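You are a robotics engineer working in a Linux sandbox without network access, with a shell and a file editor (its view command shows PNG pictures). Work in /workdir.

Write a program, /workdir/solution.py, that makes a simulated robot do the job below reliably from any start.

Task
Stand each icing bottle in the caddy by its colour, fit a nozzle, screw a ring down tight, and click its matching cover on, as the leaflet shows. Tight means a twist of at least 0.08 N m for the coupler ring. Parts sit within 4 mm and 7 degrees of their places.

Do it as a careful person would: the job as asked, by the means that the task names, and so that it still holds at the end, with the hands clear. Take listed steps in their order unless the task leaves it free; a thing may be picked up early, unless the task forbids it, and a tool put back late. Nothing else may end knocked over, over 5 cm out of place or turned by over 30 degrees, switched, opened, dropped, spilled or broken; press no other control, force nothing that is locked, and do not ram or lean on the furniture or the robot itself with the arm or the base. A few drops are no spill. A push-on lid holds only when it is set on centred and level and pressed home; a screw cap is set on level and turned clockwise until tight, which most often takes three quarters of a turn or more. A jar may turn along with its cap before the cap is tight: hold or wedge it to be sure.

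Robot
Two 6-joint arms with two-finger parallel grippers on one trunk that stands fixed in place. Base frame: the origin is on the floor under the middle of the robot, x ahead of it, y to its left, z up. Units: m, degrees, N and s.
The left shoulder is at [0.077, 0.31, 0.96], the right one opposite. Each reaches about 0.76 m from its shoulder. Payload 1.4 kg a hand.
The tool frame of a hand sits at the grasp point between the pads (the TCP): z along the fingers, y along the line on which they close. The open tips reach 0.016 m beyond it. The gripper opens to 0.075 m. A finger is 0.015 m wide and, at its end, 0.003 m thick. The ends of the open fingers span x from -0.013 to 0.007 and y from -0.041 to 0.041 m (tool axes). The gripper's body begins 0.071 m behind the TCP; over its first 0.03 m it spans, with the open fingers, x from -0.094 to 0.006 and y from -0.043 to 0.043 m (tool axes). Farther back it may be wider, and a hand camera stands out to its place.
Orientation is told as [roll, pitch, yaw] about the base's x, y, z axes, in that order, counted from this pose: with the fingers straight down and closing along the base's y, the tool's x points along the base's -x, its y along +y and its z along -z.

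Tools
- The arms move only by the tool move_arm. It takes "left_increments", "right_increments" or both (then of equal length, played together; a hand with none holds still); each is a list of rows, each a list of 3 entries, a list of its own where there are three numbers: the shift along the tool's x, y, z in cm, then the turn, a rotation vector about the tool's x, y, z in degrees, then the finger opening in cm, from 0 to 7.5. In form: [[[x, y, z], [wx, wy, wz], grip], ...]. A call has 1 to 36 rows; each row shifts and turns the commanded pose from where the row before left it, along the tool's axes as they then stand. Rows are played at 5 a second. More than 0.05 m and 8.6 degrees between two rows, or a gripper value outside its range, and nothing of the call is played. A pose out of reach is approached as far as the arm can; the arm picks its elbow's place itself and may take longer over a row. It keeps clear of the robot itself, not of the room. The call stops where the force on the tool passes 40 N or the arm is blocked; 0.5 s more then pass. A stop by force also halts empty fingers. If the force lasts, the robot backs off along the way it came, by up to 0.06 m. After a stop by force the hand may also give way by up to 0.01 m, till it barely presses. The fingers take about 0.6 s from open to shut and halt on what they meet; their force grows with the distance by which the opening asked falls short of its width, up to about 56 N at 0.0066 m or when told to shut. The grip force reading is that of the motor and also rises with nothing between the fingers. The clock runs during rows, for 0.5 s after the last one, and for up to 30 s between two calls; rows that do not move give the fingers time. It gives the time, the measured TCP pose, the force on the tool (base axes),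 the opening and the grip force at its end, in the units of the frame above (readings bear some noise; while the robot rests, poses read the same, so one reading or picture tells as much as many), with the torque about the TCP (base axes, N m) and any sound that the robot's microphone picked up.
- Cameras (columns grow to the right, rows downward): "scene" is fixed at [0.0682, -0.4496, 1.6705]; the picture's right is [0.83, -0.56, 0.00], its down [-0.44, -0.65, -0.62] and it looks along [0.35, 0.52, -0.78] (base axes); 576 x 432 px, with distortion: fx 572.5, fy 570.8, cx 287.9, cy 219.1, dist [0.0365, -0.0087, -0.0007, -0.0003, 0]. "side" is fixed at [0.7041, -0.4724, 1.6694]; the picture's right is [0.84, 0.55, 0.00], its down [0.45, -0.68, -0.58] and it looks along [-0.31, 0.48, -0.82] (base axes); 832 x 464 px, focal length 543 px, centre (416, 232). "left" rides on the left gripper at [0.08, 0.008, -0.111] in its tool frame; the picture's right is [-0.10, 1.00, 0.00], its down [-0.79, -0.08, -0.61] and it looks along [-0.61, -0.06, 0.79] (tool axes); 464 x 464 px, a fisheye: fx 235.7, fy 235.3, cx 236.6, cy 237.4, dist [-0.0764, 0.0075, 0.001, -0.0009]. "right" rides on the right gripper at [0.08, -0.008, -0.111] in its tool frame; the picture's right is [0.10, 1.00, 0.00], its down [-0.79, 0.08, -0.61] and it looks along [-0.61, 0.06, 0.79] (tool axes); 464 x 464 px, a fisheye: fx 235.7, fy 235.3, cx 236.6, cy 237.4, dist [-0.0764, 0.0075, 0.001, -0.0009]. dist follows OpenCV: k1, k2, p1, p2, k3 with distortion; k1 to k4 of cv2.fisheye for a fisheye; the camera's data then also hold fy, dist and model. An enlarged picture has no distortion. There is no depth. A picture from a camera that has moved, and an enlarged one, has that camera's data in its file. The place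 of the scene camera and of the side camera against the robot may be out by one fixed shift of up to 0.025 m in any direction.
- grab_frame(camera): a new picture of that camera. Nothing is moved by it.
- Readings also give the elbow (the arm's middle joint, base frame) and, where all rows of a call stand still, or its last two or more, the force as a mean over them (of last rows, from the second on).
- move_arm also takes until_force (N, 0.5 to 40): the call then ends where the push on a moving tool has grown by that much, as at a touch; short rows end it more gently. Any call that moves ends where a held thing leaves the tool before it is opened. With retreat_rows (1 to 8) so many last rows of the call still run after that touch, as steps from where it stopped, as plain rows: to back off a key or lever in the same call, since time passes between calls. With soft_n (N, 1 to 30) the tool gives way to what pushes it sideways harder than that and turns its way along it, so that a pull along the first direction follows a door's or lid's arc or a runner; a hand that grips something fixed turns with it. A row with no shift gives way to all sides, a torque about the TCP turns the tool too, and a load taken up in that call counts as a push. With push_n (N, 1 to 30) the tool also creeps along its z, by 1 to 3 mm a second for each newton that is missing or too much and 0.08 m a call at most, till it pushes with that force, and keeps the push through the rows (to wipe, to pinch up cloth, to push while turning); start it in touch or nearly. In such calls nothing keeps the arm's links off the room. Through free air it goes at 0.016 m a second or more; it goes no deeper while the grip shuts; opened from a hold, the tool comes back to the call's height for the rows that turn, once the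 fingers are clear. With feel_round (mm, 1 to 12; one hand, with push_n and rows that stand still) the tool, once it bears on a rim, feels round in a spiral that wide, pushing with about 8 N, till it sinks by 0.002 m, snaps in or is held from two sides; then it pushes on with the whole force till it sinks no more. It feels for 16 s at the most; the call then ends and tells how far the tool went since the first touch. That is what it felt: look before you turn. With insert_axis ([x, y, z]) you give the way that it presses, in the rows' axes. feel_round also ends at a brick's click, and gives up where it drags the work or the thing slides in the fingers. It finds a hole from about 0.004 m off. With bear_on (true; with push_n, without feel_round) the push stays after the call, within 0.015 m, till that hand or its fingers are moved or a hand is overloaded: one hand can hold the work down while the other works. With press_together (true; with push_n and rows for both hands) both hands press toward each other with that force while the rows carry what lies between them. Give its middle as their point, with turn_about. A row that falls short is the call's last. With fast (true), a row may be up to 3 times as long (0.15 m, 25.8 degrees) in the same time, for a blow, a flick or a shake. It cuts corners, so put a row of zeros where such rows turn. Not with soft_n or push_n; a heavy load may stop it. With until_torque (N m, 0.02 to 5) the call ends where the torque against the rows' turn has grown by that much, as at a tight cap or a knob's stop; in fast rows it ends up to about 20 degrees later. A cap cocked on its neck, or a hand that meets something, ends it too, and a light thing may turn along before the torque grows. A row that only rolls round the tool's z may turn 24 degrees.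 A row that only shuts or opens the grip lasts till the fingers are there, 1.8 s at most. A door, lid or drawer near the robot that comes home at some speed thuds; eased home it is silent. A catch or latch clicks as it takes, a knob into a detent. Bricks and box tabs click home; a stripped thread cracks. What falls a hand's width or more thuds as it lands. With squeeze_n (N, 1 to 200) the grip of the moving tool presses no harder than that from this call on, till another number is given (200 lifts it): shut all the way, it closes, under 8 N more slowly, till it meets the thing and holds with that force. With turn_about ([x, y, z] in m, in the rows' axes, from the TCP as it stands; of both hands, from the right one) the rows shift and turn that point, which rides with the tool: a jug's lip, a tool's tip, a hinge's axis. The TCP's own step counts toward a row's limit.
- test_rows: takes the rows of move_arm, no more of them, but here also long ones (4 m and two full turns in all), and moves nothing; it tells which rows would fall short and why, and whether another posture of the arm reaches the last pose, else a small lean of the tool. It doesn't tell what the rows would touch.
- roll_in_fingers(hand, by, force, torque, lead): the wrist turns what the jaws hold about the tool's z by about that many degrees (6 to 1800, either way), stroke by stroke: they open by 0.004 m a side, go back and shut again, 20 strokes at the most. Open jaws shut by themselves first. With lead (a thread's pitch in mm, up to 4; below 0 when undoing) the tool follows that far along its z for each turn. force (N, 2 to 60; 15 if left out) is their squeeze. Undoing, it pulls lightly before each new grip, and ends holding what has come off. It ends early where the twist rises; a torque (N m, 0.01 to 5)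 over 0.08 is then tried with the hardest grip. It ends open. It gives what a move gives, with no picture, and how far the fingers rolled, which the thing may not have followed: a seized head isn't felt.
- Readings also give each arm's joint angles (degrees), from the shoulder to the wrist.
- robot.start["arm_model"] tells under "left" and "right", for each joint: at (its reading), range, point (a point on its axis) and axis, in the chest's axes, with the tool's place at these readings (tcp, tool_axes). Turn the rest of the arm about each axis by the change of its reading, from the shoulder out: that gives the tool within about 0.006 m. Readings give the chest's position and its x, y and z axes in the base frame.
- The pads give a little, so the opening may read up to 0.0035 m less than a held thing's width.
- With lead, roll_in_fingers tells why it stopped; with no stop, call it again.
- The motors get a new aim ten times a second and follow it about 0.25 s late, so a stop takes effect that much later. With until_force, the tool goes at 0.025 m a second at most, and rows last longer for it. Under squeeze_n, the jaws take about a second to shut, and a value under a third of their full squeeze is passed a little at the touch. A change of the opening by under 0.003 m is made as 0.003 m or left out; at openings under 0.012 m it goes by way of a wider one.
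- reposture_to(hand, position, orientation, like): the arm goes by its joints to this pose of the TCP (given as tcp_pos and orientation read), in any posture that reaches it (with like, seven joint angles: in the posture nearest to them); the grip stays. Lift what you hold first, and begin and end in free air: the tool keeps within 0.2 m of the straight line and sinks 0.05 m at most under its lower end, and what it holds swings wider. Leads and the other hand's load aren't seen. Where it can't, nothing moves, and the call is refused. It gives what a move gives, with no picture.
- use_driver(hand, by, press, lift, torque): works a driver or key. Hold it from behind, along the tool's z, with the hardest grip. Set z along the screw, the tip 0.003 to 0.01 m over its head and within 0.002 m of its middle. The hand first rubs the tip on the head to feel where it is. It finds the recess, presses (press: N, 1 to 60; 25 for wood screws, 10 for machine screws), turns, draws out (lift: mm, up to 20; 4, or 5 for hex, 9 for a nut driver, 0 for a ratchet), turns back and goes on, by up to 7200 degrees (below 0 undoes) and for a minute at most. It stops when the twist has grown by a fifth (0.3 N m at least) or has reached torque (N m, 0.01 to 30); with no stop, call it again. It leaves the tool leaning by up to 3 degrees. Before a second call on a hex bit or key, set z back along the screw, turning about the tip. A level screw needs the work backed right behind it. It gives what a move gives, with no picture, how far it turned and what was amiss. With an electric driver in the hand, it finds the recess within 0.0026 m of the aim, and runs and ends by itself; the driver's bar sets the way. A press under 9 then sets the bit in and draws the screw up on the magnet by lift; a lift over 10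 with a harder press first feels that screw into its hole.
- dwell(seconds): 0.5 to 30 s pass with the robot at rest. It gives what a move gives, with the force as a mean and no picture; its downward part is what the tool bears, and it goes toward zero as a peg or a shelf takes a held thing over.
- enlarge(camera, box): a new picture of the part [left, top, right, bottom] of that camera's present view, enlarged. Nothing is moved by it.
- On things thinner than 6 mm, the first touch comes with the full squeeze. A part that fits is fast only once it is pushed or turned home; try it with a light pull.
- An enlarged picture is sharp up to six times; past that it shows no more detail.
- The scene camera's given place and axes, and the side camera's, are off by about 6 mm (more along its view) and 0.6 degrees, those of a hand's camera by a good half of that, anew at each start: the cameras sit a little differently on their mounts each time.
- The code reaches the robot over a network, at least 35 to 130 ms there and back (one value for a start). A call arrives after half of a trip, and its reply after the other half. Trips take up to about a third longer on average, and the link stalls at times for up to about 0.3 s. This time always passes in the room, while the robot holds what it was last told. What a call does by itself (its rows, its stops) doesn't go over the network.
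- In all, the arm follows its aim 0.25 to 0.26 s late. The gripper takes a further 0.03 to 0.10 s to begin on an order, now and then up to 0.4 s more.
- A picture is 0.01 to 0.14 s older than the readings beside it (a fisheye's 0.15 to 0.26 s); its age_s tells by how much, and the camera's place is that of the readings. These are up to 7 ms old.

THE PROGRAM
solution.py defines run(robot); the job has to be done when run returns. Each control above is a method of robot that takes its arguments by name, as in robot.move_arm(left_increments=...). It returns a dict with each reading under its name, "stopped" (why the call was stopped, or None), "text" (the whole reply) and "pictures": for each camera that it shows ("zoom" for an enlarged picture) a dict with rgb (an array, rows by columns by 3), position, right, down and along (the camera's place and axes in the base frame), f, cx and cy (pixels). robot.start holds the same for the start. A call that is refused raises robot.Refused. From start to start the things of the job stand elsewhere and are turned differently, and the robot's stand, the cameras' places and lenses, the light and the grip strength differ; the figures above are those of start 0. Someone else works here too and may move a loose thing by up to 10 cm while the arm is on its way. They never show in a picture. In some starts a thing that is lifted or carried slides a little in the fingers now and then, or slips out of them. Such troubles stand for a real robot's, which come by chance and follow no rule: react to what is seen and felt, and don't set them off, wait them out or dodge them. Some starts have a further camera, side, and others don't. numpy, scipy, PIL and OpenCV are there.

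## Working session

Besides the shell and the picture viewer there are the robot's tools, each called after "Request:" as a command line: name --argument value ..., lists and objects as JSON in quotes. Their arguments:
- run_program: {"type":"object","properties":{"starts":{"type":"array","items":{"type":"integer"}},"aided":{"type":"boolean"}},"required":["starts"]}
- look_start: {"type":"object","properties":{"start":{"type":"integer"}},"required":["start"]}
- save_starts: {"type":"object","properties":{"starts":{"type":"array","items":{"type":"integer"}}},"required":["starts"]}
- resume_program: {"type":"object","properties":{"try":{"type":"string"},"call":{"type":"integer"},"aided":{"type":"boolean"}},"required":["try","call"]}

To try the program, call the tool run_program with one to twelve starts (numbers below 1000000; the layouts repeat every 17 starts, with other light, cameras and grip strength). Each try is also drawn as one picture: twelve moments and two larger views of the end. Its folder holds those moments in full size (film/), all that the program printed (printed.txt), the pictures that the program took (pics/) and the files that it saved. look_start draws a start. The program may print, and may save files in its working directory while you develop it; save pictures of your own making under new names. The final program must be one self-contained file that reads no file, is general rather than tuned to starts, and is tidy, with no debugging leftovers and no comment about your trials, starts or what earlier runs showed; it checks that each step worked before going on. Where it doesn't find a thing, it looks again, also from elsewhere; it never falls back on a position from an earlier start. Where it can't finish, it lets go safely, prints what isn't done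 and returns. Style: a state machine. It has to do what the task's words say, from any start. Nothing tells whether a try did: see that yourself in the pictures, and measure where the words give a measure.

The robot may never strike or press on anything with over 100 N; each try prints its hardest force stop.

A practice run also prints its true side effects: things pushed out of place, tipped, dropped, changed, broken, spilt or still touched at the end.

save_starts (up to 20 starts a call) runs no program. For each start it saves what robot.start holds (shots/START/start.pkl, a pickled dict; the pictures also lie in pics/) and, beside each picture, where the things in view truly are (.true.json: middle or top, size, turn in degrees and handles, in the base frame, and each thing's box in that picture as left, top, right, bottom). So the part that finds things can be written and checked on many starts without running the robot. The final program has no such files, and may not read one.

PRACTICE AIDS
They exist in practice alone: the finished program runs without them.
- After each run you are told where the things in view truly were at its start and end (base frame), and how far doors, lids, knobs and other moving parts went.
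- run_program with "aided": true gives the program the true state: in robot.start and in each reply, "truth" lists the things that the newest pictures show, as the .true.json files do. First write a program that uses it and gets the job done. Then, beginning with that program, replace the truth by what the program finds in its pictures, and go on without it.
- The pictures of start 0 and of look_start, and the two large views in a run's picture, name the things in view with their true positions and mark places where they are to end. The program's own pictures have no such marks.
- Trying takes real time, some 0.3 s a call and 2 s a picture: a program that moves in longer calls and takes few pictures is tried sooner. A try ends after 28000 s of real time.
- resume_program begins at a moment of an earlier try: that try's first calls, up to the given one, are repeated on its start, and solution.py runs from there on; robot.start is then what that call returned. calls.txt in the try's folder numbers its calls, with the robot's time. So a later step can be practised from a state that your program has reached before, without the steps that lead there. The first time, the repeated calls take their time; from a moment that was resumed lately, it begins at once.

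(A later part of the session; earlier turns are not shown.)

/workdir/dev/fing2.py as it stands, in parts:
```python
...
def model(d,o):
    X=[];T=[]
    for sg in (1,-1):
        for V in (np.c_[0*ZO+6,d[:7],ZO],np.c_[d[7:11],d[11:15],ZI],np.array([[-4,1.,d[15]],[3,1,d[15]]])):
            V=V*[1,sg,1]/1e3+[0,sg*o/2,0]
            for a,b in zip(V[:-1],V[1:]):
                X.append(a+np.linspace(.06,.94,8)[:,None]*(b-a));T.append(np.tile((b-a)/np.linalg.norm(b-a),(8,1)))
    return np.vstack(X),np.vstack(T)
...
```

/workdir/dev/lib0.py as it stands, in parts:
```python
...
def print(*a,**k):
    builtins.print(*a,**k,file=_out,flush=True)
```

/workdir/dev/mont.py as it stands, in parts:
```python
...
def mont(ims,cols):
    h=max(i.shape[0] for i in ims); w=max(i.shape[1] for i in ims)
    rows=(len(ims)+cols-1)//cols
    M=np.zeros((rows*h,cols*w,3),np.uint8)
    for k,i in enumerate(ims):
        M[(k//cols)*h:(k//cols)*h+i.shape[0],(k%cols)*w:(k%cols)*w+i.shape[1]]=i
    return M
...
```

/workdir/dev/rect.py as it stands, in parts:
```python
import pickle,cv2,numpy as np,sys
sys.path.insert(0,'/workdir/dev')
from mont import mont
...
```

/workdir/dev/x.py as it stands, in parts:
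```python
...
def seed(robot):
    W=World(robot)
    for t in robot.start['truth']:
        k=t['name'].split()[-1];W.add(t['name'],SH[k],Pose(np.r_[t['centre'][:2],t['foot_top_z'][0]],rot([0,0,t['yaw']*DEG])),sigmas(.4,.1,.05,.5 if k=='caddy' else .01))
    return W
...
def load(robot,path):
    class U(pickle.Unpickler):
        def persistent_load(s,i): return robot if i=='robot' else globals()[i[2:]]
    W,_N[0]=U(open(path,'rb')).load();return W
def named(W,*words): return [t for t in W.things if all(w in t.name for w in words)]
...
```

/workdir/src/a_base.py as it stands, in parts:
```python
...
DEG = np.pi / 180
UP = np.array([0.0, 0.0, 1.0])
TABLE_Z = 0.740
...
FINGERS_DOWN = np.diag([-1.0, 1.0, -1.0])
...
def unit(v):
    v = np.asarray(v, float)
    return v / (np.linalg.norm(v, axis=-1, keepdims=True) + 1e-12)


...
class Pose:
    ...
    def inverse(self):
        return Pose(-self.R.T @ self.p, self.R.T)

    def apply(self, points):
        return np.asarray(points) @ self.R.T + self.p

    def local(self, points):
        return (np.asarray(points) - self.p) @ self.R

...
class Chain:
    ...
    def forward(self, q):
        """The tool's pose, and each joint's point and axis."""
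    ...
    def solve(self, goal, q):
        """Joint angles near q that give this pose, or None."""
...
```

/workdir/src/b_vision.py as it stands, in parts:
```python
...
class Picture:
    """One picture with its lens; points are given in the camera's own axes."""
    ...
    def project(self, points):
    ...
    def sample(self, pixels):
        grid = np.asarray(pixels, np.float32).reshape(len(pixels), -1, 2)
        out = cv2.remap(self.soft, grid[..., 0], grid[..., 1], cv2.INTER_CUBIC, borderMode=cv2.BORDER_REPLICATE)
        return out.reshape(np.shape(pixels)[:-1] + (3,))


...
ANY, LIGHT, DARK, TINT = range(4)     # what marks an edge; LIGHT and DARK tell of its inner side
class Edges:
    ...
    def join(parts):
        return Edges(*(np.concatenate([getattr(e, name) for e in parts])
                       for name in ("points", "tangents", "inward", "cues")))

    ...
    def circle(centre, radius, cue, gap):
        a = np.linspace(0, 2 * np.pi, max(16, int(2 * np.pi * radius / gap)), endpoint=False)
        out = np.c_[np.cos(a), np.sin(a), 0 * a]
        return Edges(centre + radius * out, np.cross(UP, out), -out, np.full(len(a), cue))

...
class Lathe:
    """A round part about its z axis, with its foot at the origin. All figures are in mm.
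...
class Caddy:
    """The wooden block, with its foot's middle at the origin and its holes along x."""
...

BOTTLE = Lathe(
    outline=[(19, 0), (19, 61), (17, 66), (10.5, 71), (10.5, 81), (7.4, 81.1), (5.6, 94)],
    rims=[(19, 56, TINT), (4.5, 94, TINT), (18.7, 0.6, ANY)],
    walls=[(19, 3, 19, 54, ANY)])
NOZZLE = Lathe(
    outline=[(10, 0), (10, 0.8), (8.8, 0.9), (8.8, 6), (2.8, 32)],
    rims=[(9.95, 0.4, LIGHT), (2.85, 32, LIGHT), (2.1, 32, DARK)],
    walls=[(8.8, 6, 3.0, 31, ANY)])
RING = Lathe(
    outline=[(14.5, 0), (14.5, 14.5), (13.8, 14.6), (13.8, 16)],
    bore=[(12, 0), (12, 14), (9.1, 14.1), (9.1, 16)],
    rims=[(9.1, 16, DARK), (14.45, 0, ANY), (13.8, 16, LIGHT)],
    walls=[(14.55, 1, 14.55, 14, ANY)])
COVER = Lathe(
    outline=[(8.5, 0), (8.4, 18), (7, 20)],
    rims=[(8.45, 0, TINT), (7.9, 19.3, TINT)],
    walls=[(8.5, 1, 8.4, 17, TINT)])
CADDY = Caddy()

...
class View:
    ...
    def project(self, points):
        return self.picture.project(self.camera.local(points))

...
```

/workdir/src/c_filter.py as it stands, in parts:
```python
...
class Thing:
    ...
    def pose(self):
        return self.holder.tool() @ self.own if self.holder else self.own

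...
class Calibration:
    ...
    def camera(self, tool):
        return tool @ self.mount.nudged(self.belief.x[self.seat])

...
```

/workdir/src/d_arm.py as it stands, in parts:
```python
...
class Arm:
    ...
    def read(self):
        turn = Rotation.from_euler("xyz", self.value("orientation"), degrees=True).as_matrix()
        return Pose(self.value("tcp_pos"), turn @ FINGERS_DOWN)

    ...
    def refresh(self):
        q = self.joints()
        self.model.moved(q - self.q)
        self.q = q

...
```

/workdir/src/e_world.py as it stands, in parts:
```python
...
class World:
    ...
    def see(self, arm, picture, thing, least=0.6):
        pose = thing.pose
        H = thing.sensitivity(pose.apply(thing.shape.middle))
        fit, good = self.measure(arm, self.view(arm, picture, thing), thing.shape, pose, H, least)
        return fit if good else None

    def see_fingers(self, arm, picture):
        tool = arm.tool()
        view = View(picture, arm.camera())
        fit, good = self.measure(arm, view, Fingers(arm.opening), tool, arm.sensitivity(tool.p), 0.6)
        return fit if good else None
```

Request:
run_program --starts '[0,2,5,6,9,13]' --aided true

```text
start 0: the program ran to its end; ended at 12 s after 15 calls; force stops 0; side effects: none; picture: runs/016_start0/film.png
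truly, at the start (base frame, m): bottle caddy middle [0.505, 0.102, 0.754], turned 66.0 degrees; pink icing bottle middle [0.522, 0.415, 0.787], turned 156.0 degrees; piping nozzle middle [0.419, -0.138, 0.76], turned -91.0 degrees; yellow icing bottle middle [0.505, 0.334, 0.787], turned 104.0 degrees; piping nozzle middle [0.47, -0.138, 0.76], turned -91.0 degrees; green icing bottle middle [0.417, 0.399, 0.787], turned -15.0 degrees; piping nozzle middle [0.521, -0.139, 0.76], turned -91.0 degrees; blue icing bottle middle [0.554, 0.484, 0.787], turned -73.0 degrees; piping nozzle middle [0.572, -0.14, 0.76], turned -91.0 degrees; coupler ring middle [0.418, -0.188, 0.752], turned -91.0 degrees; pink nozzle cover middle [0.52, -0.239, 0.754], turned -91.0 degrees; coupler ring middle [0.469, -0.188, 0.752], turned -91.0 degrees; yellow nozzle cover middle [0.418, -0.238, 0.754], turned -91.0 degrees; coupler ring middle [0.52, -0.189, 0.752], turned -91.0 degrees; green nozzle cover middle [0.571, -0.24, 0.754], turned -91.0 degrees; coupler ring middle [0.571, -0.19, 0.752], turned -91.0 degrees
truly, at the end (base frame, m): bottle caddy middle [0.505, 0.102, 0.754], turned 66.0 degrees; pink icing bottle middle [0.522, 0.415, 0.787], turned 156.0 degrees; piping nozzle middle [0.419, -0.138, 0.76], turned -91.0 degrees; yellow icing bottle middle [0.505, 0.334, 0.787], turned 104.0 degrees; piping nozzle middle [0.47, -0.138, 0.76], turned -91.0 degrees; green icing bottle middle [0.417, 0.399, 0.787], turned -15.0 degrees; piping nozzle middle [0.521, -0.139, 0.76], turned -91.0 degrees; blue icing bottle middle [0.554, 0.484, 0.787], turned -73.0 degrees; piping nozzle middle [0.572, -0.14, 0.76], turned -91.0 degrees; coupler ring middle [0.418, -0.188,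 0.752], turned -91.0 degrees; pink nozzle cover middle [0.52, -0.239, 0.754], turned -91.0 degrees; coupler ring middle [0.469, -0.188, 0.752], turned -91.0 degrees; yellow nozzle cover middle [0.418, -0.238, 0.754], turned -91.0 degrees; coupler ring middle [0.52, -0.189, 0.752], turned -91.0 degrees; green nozzle cover middle [0.571, -0.24, 0.754], turned -91.0 degrees; coupler ring middle [0.571, -0.19, 0.752], turned -91.0 degrees

start 2: the program ran to its end; ended at 12 s after 15 calls; force stops 0; side effects: none; picture: runs/016_start2/film.png
truly, at the start (base frame, m): bottle caddy middle [0.542, 0.113, 0.754], turned -85.0 degrees; pink icing bottle middle [0.356, 0.444, 0.787], turned 150.0 degrees; piping nozzle middle [0.462, -0.129, 0.76], turned -72.0 degrees; yellow icing bottle middle [0.449, 0.283, 0.787], turned -168.0 degrees; piping nozzle middle [0.511, -0.113, 0.76], turned -72.0 degrees; green icing bottle middle [0.405, 0.204, 0.787], turned 80.0 degrees; piping nozzle middle [0.559, -0.098, 0.76], turned -72.0 degrees; blue icing bottle middle [0.453, 0.412, 0.787], turned 97.0 degrees; piping nozzle middle [0.608, -0.082, 0.76], turned -72.0 degrees; coupler ring middle [0.478, -0.177, 0.752], turned -72.0 degrees; pink nozzle cover middle [0.59, -0.193, 0.754], turned -72.0 degrees; coupler ring middle [0.526, -0.161, 0.752], turned -72.0 degrees; yellow nozzle cover middle [0.493, -0.224, 0.754], turned -72.0 degrees; coupler ring middle [0.575, -0.145, 0.752], turned -72.0 degrees; green nozzle cover middle [0.638, -0.177, 0.754], turned -72.0 degrees; coupler ring middle [0.623, -0.13, 0.752], turned -72.0 degrees
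truly, at the end (base frame, m): bottle caddy middle [0.542, 0.113, 0.754], turned -85.0 degrees; pink icing bottle middle [0.356, 0.444, 0.787], turned 150.0 degrees; piping nozzle middle [0.462, -0.129, 0.76], turned -72.0 degrees; yellow icing bottle middle [0.449, 0.283, 0.787], turned -168.0 degrees; piping nozzle middle [0.511, -0.113, 0.76], turned -72.0 degrees; green icing bottle middle [0.405, 0.204, 0.787], turned 80.0 degrees; piping nozzle middle [0.559, -0.098, 0.76], turned -72.0 degrees; blue icing bottle middle [0.453, 0.412, 0.787], turned 97.0 degrees; piping nozzle middle [0.608, -0.082, 0.76], turned -72.0 degrees; coupler ring middle [0.478, -0.177, 0.752], turned -72.0 degrees; pink nozzle cover middle [0.59, -0.193, 0.754], turned -72.0 degrees; coupler ring middle [0.526, -0.161, 0.752], turned -72.0 degrees; yellow nozzle cover middle [0.493, -0.224, 0.754], turned -72.0 degrees; coupler ring middle [0.575, -0.145, 0.752], turned -72.0 degrees; green nozzle cover middle [0.638, -0.177, 0.754], turned -72.0 degrees; coupler ring middle [0.623, -0.13, 0.752], turned -72.0 degrees

start 5: the program ran to its end; ended at 12 s after 15 calls; force stops 0; side effects: none; picture: runs/016_start5/film.png
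truly, at the start (base frame, m): bottle caddy middle [0.527, 0.159, 0.754], turned -94.0 degrees; pink icing bottle middle [0.484, 0.457, 0.787], turned -160.0 degrees; piping nozzle middle [0.397, -0.031, 0.76], turned -97.0 degrees; yellow icing bottle middle [0.525, 0.378, 0.787], turned -109.0 degrees; piping nozzle middle [0.448, -0.037, 0.76], turned -97.0 degrees; green icing bottle middle [0.38, 0.138, 0.787], turned 165.0 degrees; piping nozzle middle [0.498, -0.043, 0.76], turned -97.0 degrees; blue icing bottle middle [0.694, 0.395, 0.787], turned -10.0 degrees; piping nozzle middle [0.549, -0.049, 0.76], turned -97.0 degrees; coupler ring middle [0.391, -0.081, 0.752], turned -97.0 degrees; pink nozzle cover middle [0.487, -0.142, 0.754], turned -97.0 degrees; coupler ring middle [0.442, -0.087, 0.752], turned -97.0 degrees; yellow nozzle cover middle [0.385, -0.13, 0.754], turned -97.0 degrees; coupler ring middle [0.493, -0.092, 0.752], turned -97.0 degrees; green nozzle cover middle [0.537, -0.148, 0.754], turned -97.0 degrees; coupler ring middle [0.543, -0.098, 0.752], turned -97.0 degrees
truly, at the end (base frame, m): bottle caddy middle [0.527, 0.159, 0.754], turned -94.0 degrees; pink icing bottle middle [0.484, 0.457, 0.787], turned -160.0 degrees; piping nozzle middle [0.397, -0.031, 0.76], turned -97.0 degrees; yellow icing bottle middle [0.525, 0.378, 0.787], turned -109.0 degrees; piping nozzle middle [0.448, -0.037, 0.76], turned -97.0 degrees; green icing bottle middle [0.38, 0.138, 0.787], turned 165.0 degrees; piping nozzle middle [0.498, -0.043, 0.76], turned -97.0 degrees; blue icing bottle middle [0.694, 0.395, 0.787], turned -10.0 degrees; piping nozzle middle [0.549, -0.049, 0.76], turned -97.0 degrees; coupler ring middle [0.391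, -0.081, 0.752], turned -97.0 degrees; pink nozzle cover middle [0.487, -0.142, 0.754], turned -97.0 degrees; coupler ring middle [0.442, -0.087, 0.752], turned -97.0 degrees; yellow nozzle cover middle [0.385, -0.13, 0.754], turned -97.0 degrees; coupler ring middle [0.493, -0.092, 0.752], turned -97.0 degrees; green nozzle cover middle [0.537, -0.148, 0.754], turned -97.0 degrees; coupler ring middle [0.543, -0.098, 0.752], turned -97.0 degrees

start 6: the program ran to its end; ended at 12 s after 15 calls; force stops 0; side effects: none; picture: runs/016_start6/film.png
truly, at the start (base frame, m): bottle caddy middle [0.612, -0.049, 0.754], turned -85.0 degrees; pink icing bottle middle [0.445, 0.134, 0.787], turned -55.0 degrees; piping nozzle middle [0.413, -0.244, 0.76], turned -92.0 degrees; yellow icing bottle middle [0.515, 0.173, 0.787], turned 25.0 degrees; piping nozzle middle [0.464, -0.247, 0.76], turned -92.0 degrees; green icing bottle middle [0.419, -0.029, 0.787], turned -94.0 degrees; piping nozzle middle [0.515, -0.249, 0.76], turned -92.0 degrees; blue icing bottle middle [0.623, 0.228, 0.787], turned -109.0 degrees; piping nozzle middle [0.566, -0.251, 0.76], turned -92.0 degrees; coupler ring middle [0.411, -0.294, 0.752], turned -92.0 degrees; pink nozzle cover middle [0.511, -0.348, 0.754], turned -92.0 degrees; coupler ring middle [0.462, -0.296, 0.752], turned -92.0 degrees; yellow nozzle cover middle [0.409, -0.344, 0.754], turned -92.0 degrees; coupler ring middle [0.513, -0.299, 0.752], turned -92.0 degrees; green nozzle cover middle [0.562, -0.351, 0.754], turned -92.0 degrees; coupler ring middle [0.564, -0.301, 0.752], turned -92.0 degrees
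truly, at the end (base frame, m): bottle caddy middle [0.612, -0.049, 0.754], turned -85.0 degrees; pink icing bottle middle [0.445, 0.134, 0.787], turned -55.0 degrees; piping nozzle middle [0.413, -0.244, 0.76], turned -92.0 degrees; yellow icing bottle middle [0.515, 0.173, 0.787], turned 25.0 degrees; piping nozzle middle [0.464, -0.247, 0.76], turned -92.0 degrees; green icing bottle middle [0.419, -0.029, 0.787], turned -94.0 degrees; piping nozzle middle [0.515, -0.249, 0.76], turned -92.0 degrees; blue icing bottle middle [0.623, 0.228, 0.787], turned -109.0 degrees; piping nozzle middle [0.566, -0.251, 0.76], turned -92.0 degrees; coupler ring middle [0.411, -0.294, 0.752], turned -92.0 degrees; pink nozzle cover middle [0.511, -0.348, 0.754], turned -92.0 degrees; coupler ring middle [0.462, -0.296, 0.752], turned -92.0 degrees; yellow nozzle cover middle [0.409, -0.344, 0.754], turned -92.0 degrees; coupler ring middle [0.513, -0.299, 0.752], turned -92.0 degrees; green nozzle cover middle [0.562, -0.351, 0.754], turned -92.0 degrees; coupler ring middle [0.564, -0.301, 0.752], turned -92.0 degrees

start 9: the program ran to its end; ended at 13 s after 15 calls; force stops 0; side effects: none; picture: runs/016_start9/film.png
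truly, at the start (base frame, m): bottle caddy middle [0.52, 0.085, 0.754], turned -94.0 degrees; pink icing bottle middle [0.363, 0.429, 0.787], turned 55.0 degrees; piping nozzle middle [0.367, -0.126, 0.76], turned -94.0 degrees; yellow icing bottle middle [0.568, 0.334, 0.787], turned 165.0 degrees; piping nozzle middle [0.418, -0.13, 0.76], turned -94.0 degrees; green icing bottle middle [0.377, 0.15, 0.787], turned 166.0 degrees; piping nozzle middle [0.469, -0.134, 0.76], turned -94.0 degrees; blue icing bottle middle [0.649, 0.422, 0.787], turned 36.0 degrees; piping nozzle middle [0.519, -0.138, 0.76], turned -94.0 degrees; coupler ring middle [0.363, -0.176, 0.752], turned -94.0 degrees; pink nozzle cover middle [0.461, -0.234, 0.754], turned -94.0 degrees; coupler ring middle [0.414, -0.18, 0.752], turned -94.0 degrees; yellow nozzle cover middle [0.359, -0.226, 0.754], turned -94.0 degrees; coupler ring middle [0.465, -0.184, 0.752], turned -94.0 degrees; green nozzle cover middle [0.512, -0.237, 0.754], turned -94.0 degrees; coupler ring middle [0.516, -0.188, 0.752], turned -94.0 degrees
truly, at the end (base frame, m): bottle caddy middle [0.52, 0.085, 0.754], turned -94.0 degrees; pink icing bottle middle [0.363, 0.429, 0.787], turned 55.0 degrees; piping nozzle middle [0.367, -0.126, 0.76], turned -94.0 degrees; yellow icing bottle middle [0.568, 0.334, 0.787], turned 165.0 degrees; piping nozzle middle [0.418, -0.13, 0.76], turned -94.0 degrees; green icing bottle middle [0.377, 0.15, 0.787], turned 166.0 degrees; piping nozzle middle [0.469, -0.134, 0.76], turned -94.0 degrees; blue icing bottle middle [0.649, 0.422, 0.787], turned 36.0 degrees; piping nozzle middle [0.519, -0.138, 0.76], turned -94.0 degrees; coupler ring middle [0.363, -0.176, 0.752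], turned -94.0 degrees; pink nozzle cover middle [0.461, -0.234, 0.754], turned -94.0 degrees; coupler ring middle [0.414, -0.18, 0.752], turned -94.0 degrees; yellow nozzle cover middle [0.359, -0.226, 0.754], turned -94.0 degrees; coupler ring middle [0.465, -0.184, 0.752], turned -94.0 degrees; green nozzle cover middle [0.512, -0.237, 0.754], turned -94.0 degrees; coupler ring middle [0.516, -0.188, 0.752], turned -94.0 degrees

start 13: the program ran to its end; ended at 13 s after 15 calls; force stops 0; side effects: none; picture: runs/016_start13/film.png
truly, at the start (base frame, m): bottle caddy middle [0.401, -0.05, 0.754], turned -79.0 degrees; pink icing bottle middle [0.318, 0.203, 0.787], turned -137.0 degrees; piping nozzle middle [0.33, -0.274, 0.76], turned -94.0 degrees; yellow icing bottle middle [0.43, 0.133, 0.787], turned -124.0 degrees; piping nozzle middle [0.381, -0.278, 0.76], turned -94.0 degrees; green icing bottle middle [0.288, 0.135, 0.787], turned -162.0 degrees; piping nozzle middle [0.432, -0.282, 0.76], turned -94.0 degrees; blue icing bottle middle [0.432, 0.292, 0.787], turned 21.0 degrees; piping nozzle middle [0.483, -0.285, 0.76], turned -94.0 degrees; coupler ring middle [0.327, -0.324, 0.752], turned -94.0 degrees; pink nozzle cover middle [0.425, -0.381, 0.754], turned -94.0 degrees; coupler ring middle [0.378, -0.328, 0.752], turned -94.0 degrees; yellow nozzle cover middle [0.323, -0.374, 0.754], turned -94.0 degrees; coupler ring middle [0.428, -0.332, 0.752], turned -94.0 degrees; green nozzle cover middle [0.476, -0.385, 0.754], turned -94.0 degrees; coupler ring middle [0.479, -0.335, 0.752], turned -94.0 degrees
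truly, at the end (base frame, m): bottle caddy middle [0.401, -0.05, 0.754], turned -79.0 degrees; pink icing bottle middle [0.318, 0.203, 0.787], turned -137.0 degrees; piping nozzle middle [0.33, -0.274, 0.76], turned -94.0 degrees; yellow icing bottle middle [0.43, 0.133, 0.787], turned -124.0 degrees; piping nozzle middle [0.381, -0.278, 0.76], turned -94.0 degrees; green icing bottle middle [0.288, 0.135, 0.787], turned -162.0 degrees; piping nozzle middle [0.432, -0.282, 0.76], turned -94.0 degrees; blue icing bottle middle [0.432, 0.292, 0.787], turned 21.0 degrees; piping nozzle middle [0.483, -0.285, 0.76], turned -94.0 degrees; coupler ring middle [0.327, -0.324, 0.752], turned -94.0 degrees; pink nozzle cover middle [0.425, -0.381, 0.754], turned -94.0 degrees; coupler ring middle [0.378, -0.328, 0.752], turned -94.0 degrees; yellow nozzle cover middle [0.323, -0.374, 0.754], turned -94.0 degrees; coupler ring middle [0.428, -0.332, 0.752], turned -94.0 degrees; green nozzle cover middle [0.476, -0.385, 0.754], turned -94.0 degrees; coupler ring middle [0.479, -0.335, 0.752], turned -94.0 degrees
```

```bash
cd /workdir; ls runs | tail -7; ls -la --time-style=full-iso runs/*/rec.pkl | cut -c30-
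```

```text
015_start1
016_start0
016_start13
016_start2
016_start5
016_start6
016_start9
297 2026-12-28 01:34:49.775518622 +0000 runs/016_start0/rec.pkl
309 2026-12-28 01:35:06.871519439 +0000 runs/016_start13/rec.pkl
307 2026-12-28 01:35:06.787519435 +0000 runs/016_start2/rec.pkl
298 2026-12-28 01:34:49.747518620 +0000 runs/016_start5/rec.pkl
300 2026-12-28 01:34:49.707518618 +0000 runs/016_start6/rec.pkl
301 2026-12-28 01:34:49.771518621 +0000 runs/016_start9/rec.pkl
```

```bash
cd /workdir
python3 - <<'E'
import pickle,cv2,sys,numpy as np
sys.path.insert(0,'dev');from mont import mont
ims=[]
for s in (0,5,6):
    rec=pickle.load(open(f'runs/016_start{s}/rec.pkl','rb'))
    for i in (1,3,6,8):
        c,side,r=rec[i];p=r['pictures'].get('zoom') if c=='enlarge' else r['pictures'][side]
        im=np.ascontiguousarray(p['rgb'][::-1,::-1,::-1]);im=cv2.resize(im,None,fx=.85,fy=.85,interpolation=cv2.INTER_AREA);cv2.putText(im,f'{s}:{i}',(3,15),0,.5,(0,255,255));ims.append(im)
cv2.imwrite('view/m.png',mont(ims,4))
E
```

```text
(no output)
```

View /workdir/view/m.png

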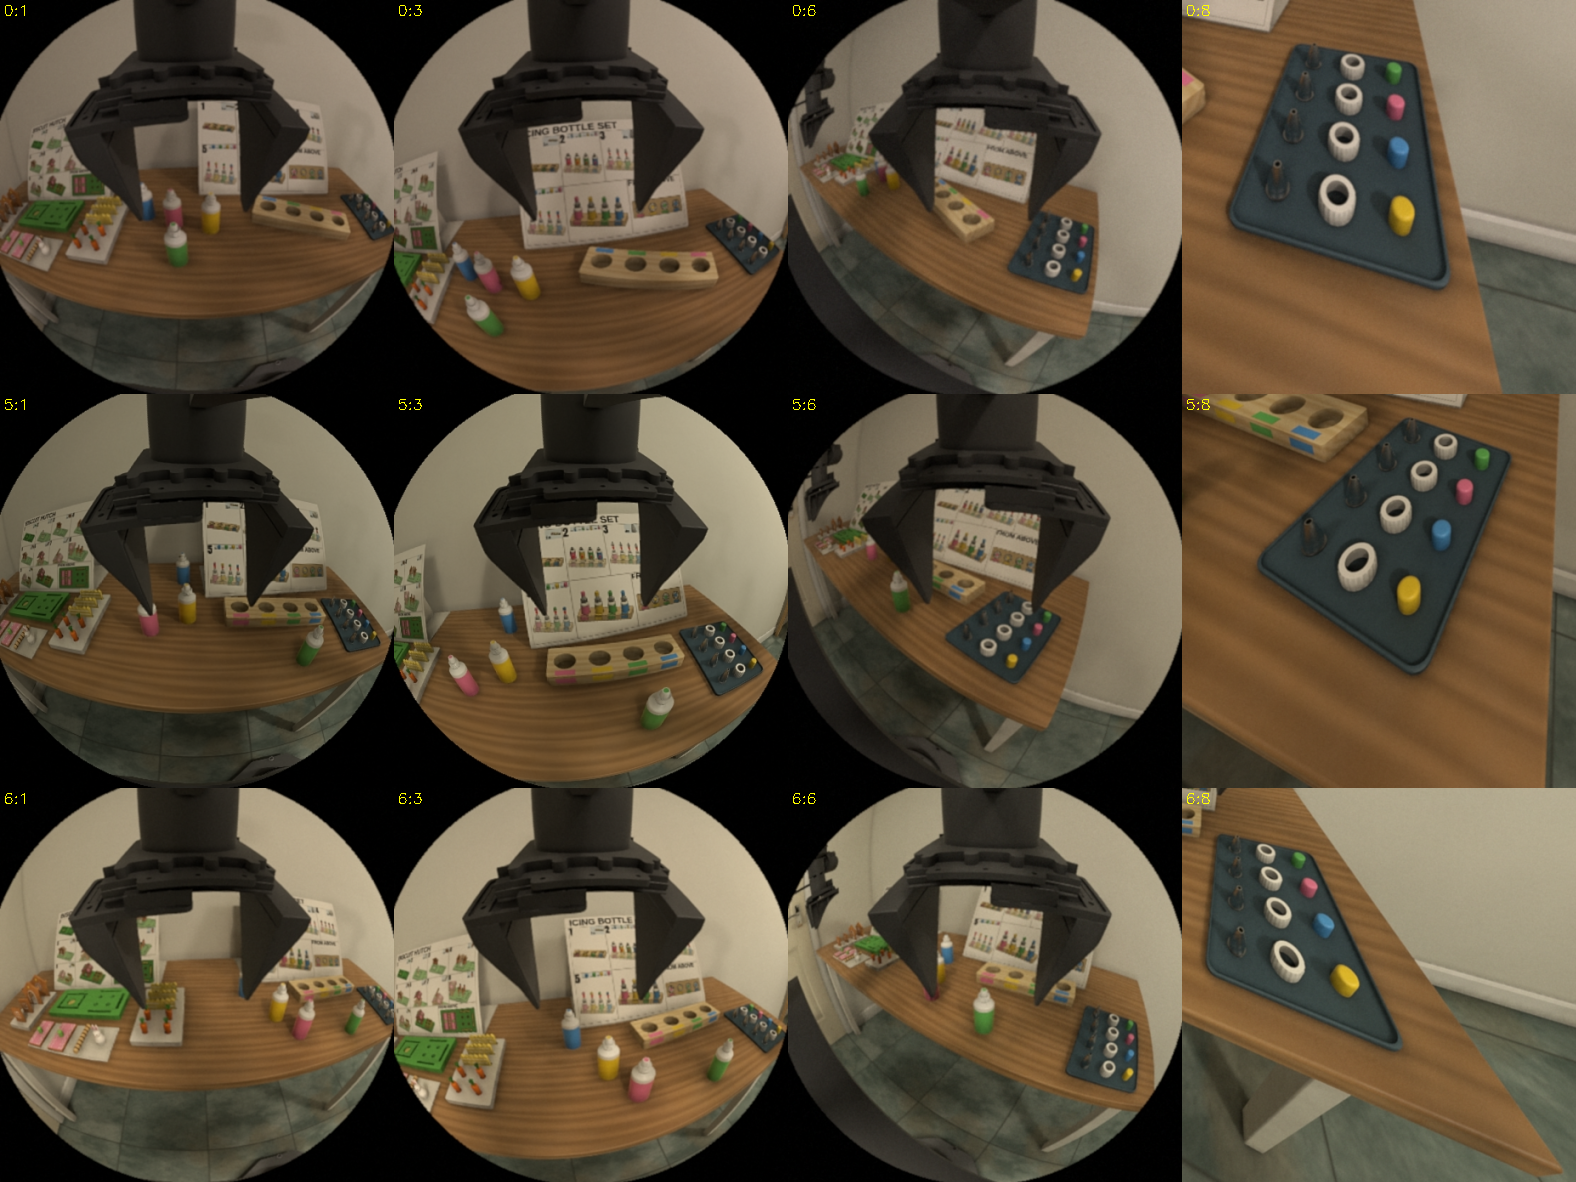

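```bash
cd /workdir
python3 - <<'E'
s=open('src/b_vision.py').read()
a=s.index('BOTTLE = Lathe(');b=s.index('CADDY = Caddy()')
s=s[:a]+'''BOTTLE = Lathe(
    outline=[(19, 0), (19, 64), (17.5, 66.7), (10.5, 71.5), (10.5, 84), (7.4, 84.1), (5.6, 94)],
    rims=[(19, 57, TINT), (4.5, 94, TINT), (18.7, 0.6, ANY)],
    walls=[(19, 3, 19, 55, ANY)])
NOZZLE = Lathe(
    outline=[(10, 0), (10, 1), (8.5, 1.1), (8.5, 11.5), (2.9, 32)],
    rims=[(10, 0.5, ANY), (2.9, 32, ANY), (2.1, 32, DARK)],
    walls=[(8.5, 3, 8.5, 11, ANY), (8.4, 12, 3.1, 31, ANY)])
RING = Lathe(
    outline=[(14.5, 0), (14.5, 14.5), (13.8, 14.6), (13.8, 16)],
    bore=[(12, 0), (12, 14), (9.1, 14.1), (9.1, 16)],
    rims=[(9.1, 16, DARK), (14.45, 0, ANY), (13.8, 16, LIGHT)],
    walls=[(14.55, 1, 14.55, 14, ANY)])
COVER = Lathe(
    outline=[(8.5, 0), (8.5, 17.5), (7.8, 19.2), (6, 20)],
    rims=[(8.45, 0, TINT), (7.9, 19.1, TINT)],
    walls=[(8.5, 1, 8.5, 17, TINT)])
'''+s[b:]
open('src/b_vision.py','w').write(s)
E
cat > dev/o1.py <<'E'
import os,sys,glob,pickle
os.environ['LOGTO']='/dev/null'
os.makedirs('/tmp/o',exist_ok=True)
src=''.join(open(f).read() for f in sorted(glob.glob('/workdir/src/*.py'))+['/workdir/dev/x.py']);exec(src)
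sys.path.insert(0,'/workdir/dev');from mont import mont
np.set_printoptions(precision=3,suppress=True,linewidth=200)
class Fake: pass
ims=[];out={}
for s in (0,2,5,6,9,13):
    rec=pickle.load(open(f'/workdir/runs/016_start{s}/rec.pkl','rb'))
    T={}
    for c,side,r in rec:
        for t in r.get('truth',[]): T[t['name'],tuple(t['centre'])]=t
    f=Fake();f.start=dict(rec[0][2],truth=list(T.values()));W=seed(f);views=[]
    for c,side,r in rec[1:]:
        W.link.state=r;[a.refresh() for a in W.link.arms];a=getattr(W,side)
        p=Picture(r['pictures']['zoom' if c=='enlarge' else side])
        if p.lens: W.see_fingers(a,p)
        q=[W.see(a,p,t) for t in W.things if t.shape is not NOZZLE]
        views.append((side,p,a.camera(),a.tool()))
    out[s]=(views,[(t.name,t.pose) for t in W.things])
    top=[]
    for side,p,cam,tool in (views[1],views[2],views[5]):
        X,Y=np.meshgrid(np.arange(.9,.12,-.003),np.arange(.65,-.5,-.003),indexing='ij');P=np.stack([X,Y,0*X+TABLE_Z],-1)
        top.append(p.sample(p.project(cam.local(P))))
    im=np.ascontiguousarray(top[1].clip(0,255).astype(np.uint8)[...,::-1]);c=W.things[0].pose.p if 'caddy' in W.things[0].name else named(W,'caddy')[0].pose.p
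    for dx in np.arange(0,.21,.05):
        for dy in np.arange(-.25,.26,.05): cv2.circle(im,(int((.65-c[1]-dy)/.003),int((.9-c[0]-dx)/.003)),1,(0,0,255),-1)
    ims.append(cv2.resize(im,None,fx=1.35,fy=1.35))
    def hsv(v): return np.round(cv2.cvtColor(np.float32([[v]])/255,cv2.COLOR_RGB2HSV)[0,0]*[1,100,100]).astype(int).tolist()
    for side,p,cam,tool in (views[2],views[6]):
        o={}
        for t in W.things:
            if t.shape is CADDY:
                for k,x in enumerate(CADDY.HOLES): o['tag%d'%k]=t.pose.apply([x,-.031,.028])
                o['cad']=t.pose.apply([0,.02,.028])
            elif (t.shape is BOTTLE)==(side=='left'):
                d=unit((cam.p-t.pose.p)*[1,1,0]);o[t.name[:4]]=t.pose.p+d*t.shape.radius*(.7 if t.shape is NOZZLE else 1)+UP*t.shape.height*.45
        o['wood']=c+[-.08,-.1,0]
        if side=='right': o['tray']=named(W,'ring')[1].pose.p+[0,-.028,0]
        print(s,side,' '.join(f"{k}{hsv(p.sample(p.project(cam.local(v[None])))[0])}" for k,v in o.items()).replace(', ',','))
cv2.imwrite('/workdir/view/m.png',mont(ims,3))
ch=W.right.chain;tool,pts,ax=ch.forward(W.right.q);print(tool.local(pts),ax@tool.R,ch.points[:2],ch.low/DEG,ch.high/DEG)
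E
python3 dev/o1.py
```

```text
Traceback (most recent call last):
  File "/workdir/dev/o1.py", line 16, in <module>
    W.link.state=r;[a.refresh() for a in W.link.arms];a=getattr(W,side)
                    ~~~~~~~~~^^
  File "<string>", line 675, in refresh
  File "<string>", line 663, in joints
  File "<string>", line 660, in value
KeyError: 'left_joint angles'
```

View /workdir/view/m.png

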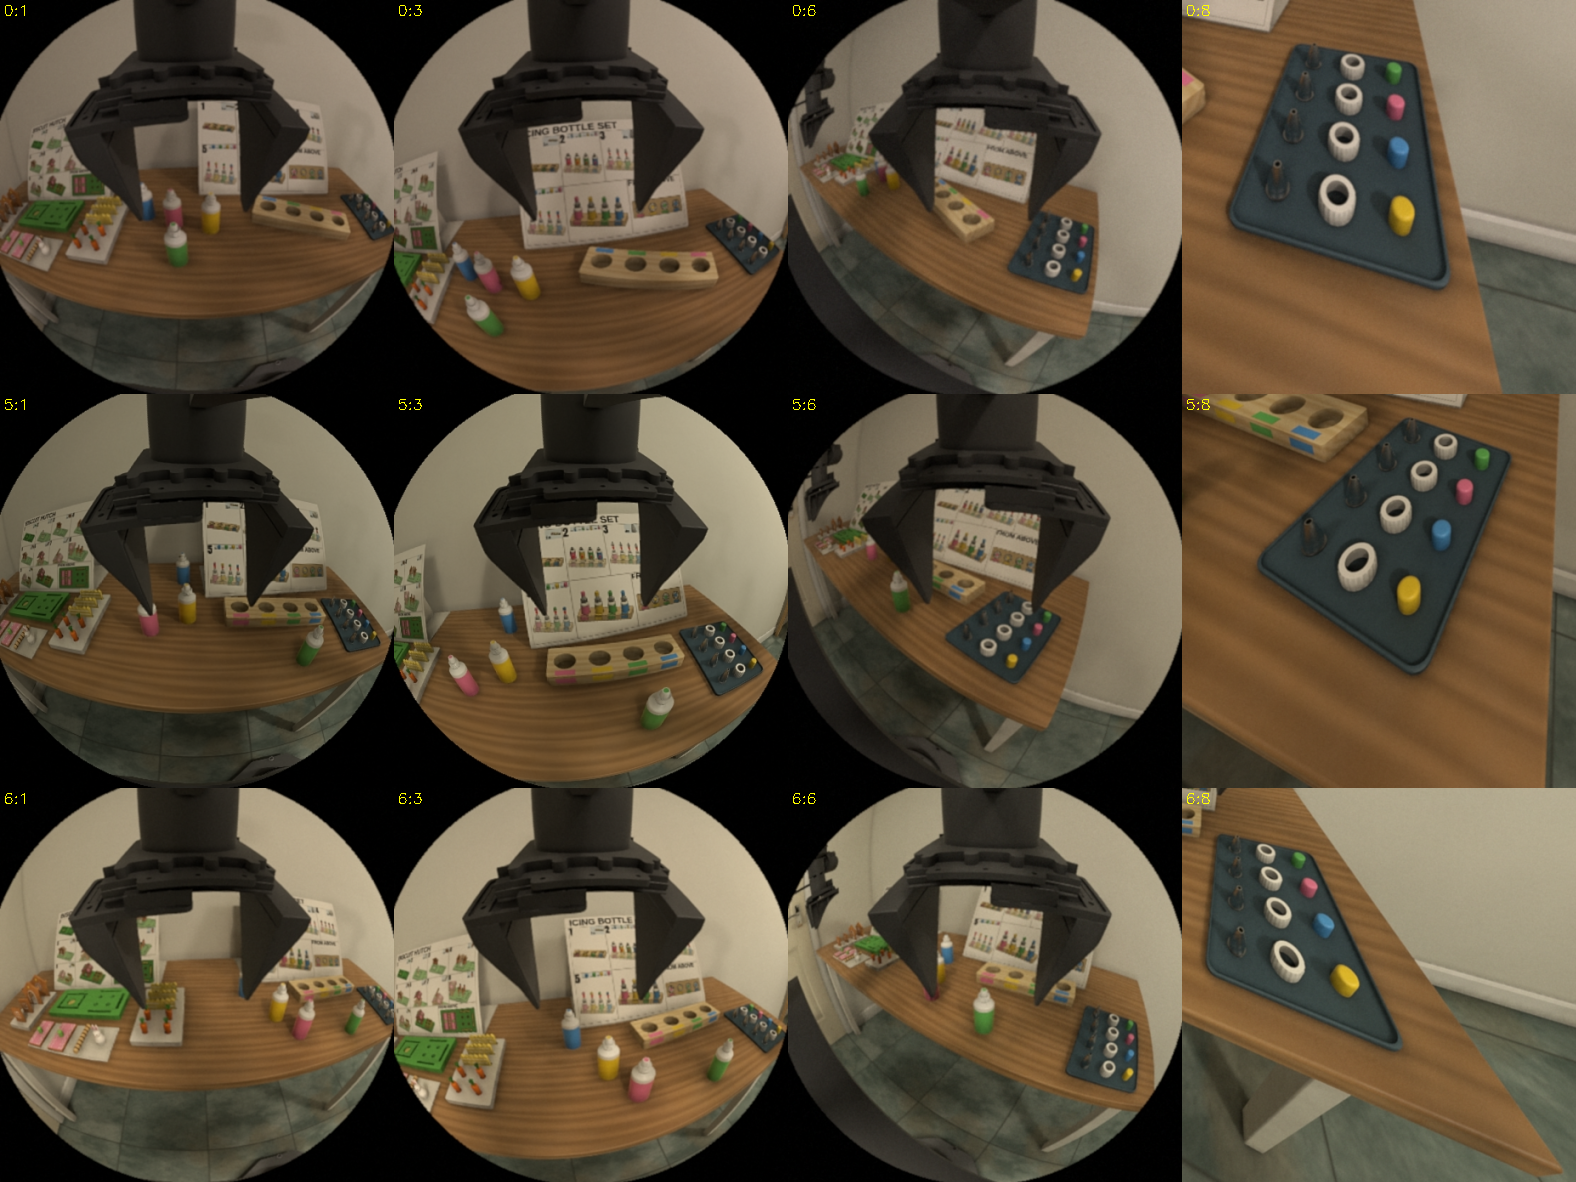

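```bash
cd /workdir; python3 - <<'E'
s=open('dev/o1.py').read()
s=s.replace("""        W.link.state=r;[a.refresh() for a in W.link.arms];a=getattr(W,side)
        p=Picture(r['pictures']['zoom' if c=='enlarge' else side])
""","""        a=getattr(W,side);p=Picture(r['pictures']['zoom' if c=='enlarge' else side]);pretend(W,a,p)
""")
s=s.replace("class Fake: pass","""class Fake: pass
def pretend(W,a,p):
    read=p.given@a.model.mount.inverse();q=a.chain.solve(read,a.q);st=dict(W.link.state);k=a.side+'_'
    st[k+'tcp_pos']=read.p;st[k+'orientation']=Rotation.from_matrix(read.R@FINGERS_DOWN).as_euler('xyz',degrees=True);st[k+'joint angles']=np.insert(q/DEG,2,0)
    W.link.state=st;a.refresh()""")
open('dev/o1.py','w').write(s)
E
python3 dev/o1.py && echo done
```

```text
0 left tag0[355,47,63] tag1[43,76,57] tag2[95,52,39] tag3[208,39,44] cad[32,48,49] pink[351,54,54] yell[43,87,57] gree[99,57,39] blue[208,52,31] wood[32,50,40]
0 right tag0[350,48,77] tag1[45,76,73] tag2[96,51,42] tag3[208,37,46] cad[35,45,62] pipi[95,6,18] coup[35,15,48] pink[349,51,47] yell[45,81,51] gree[108,52,33] wood[33,47,55] tray[187,20,23]
2 left tag0[353,51,57] tag1[45,80,62] tag2[101,54,43] tag3[206,49,47] cad[34,48,54] pink[352,53,55] yell[44,88,52] gree[96,56,41] blue[207,54,40] wood[30,60,41]
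2 right tag0[349,42,61] tag1[47,70,64] tag2[104,48,45] tag3[210,52,56] cad[37,39,53] pipi[185,7,16] coup[44,4,37] pink[340,49,41] yell[48,82,40] gree[118,49,25] wood[30,54,40] tray[201,29,21]
5 left tag0[356,51,54] tag1[45,82,55] tag2[102,57,41] tag3[202,49,48] cad[37,50,52] pink[354,51,64] yell[45,88,62] gree[93,60,34] blue[202,53,44] wood[32,60,42]
5 right tag0[2,49,43] tag1[44,77,59] tag2[94,55,42] tag3[204,47,44] cad[36,51,52] pipi[75,6,14] coup[37,21,46] pink[352,52,44] yell[45,83,46] gree[105,56,31] wood[30,63,33] tray[167,17,16]
6 left tag0[358,46,78] tag1[44,74,74] tag2[87,54,50] tag3[197,23,50] cad[37,49,69] pink[357,53,65] yell[45,88,70] gree[92,61,38] blue[201,48,43] wood[31,61,44]
6 right tag0[2,46,67] tag1[45,74,74] tag2[94,54,52] tag3[201,38,47] cad[38,47,64] pipi[112,11,16] coup[42,19,45] pink[351,52,46] yell[46,84,44] gree[106,56,32] wood[32,61,48] tray[166,16,25]
9 left tag0[353,50,49] tag1[43,80,49] tag2[98,53,39] tag3[207,44,51] cad[34,48,45] pink[351,53,59] yell[44,87,57] gree[93,59,28] blue[206,55,44] wood[30,59,44]
9 right tag0[354,48,56] tag1[43,78,56] tag2[100,53,43] tag3[207,51,51] cad[36,48,42] pipi[157,5,18] coup[33,16,42] pink[347,52,40] yell[45,78,41] gree[108,55,28] wood[30,62,39] tray[185,15,19]
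13 left tag0[354,51,68] tag1[43,82,64] tag2[98,55,46] tag3[203,45,49] cad[33,53,52] pink[9,55,53] yell[41,90,50] gree[67,62,24] blue[203,44,37] wood[29,60,43]
13 right tag0[350,49,61] tag1[47,82,59] tag2[105,54,45] tag3[205,56,54] cad[37,47,52] pipi[180,23,11] coup[44,16,35] pink[349,54,27] yell[120,94,0] gree[107,58,22] wood[31,58,38] tray[173,18,17]
[[ 0.328 -0.077 -0.132]
 [ 0.291 -0.072 -0.158]
 [ 0.153 -0.07  -0.383]
 [-0.046 -0.009 -0.24 ]
 [-0.083  0.008 -0.166]
 [-0.044 -0.    -0.131]] [[-0.497  0.003 -0.868]
 [ 0.212  0.97  -0.118]
 [ 0.212  0.97  -0.118]
 [ 0.212  0.97  -0.118]
 [ 0.977 -0.214  0.   ]
 [ 0.     0.     1.   ]] [[ 0.06  -0.3    0.919]
 [ 0.08  -0.304  0.96 ]] [-148.  -88.    2.  -88.    2. -118.] [173. 118. 175.  88. 178. 118.]
done
```

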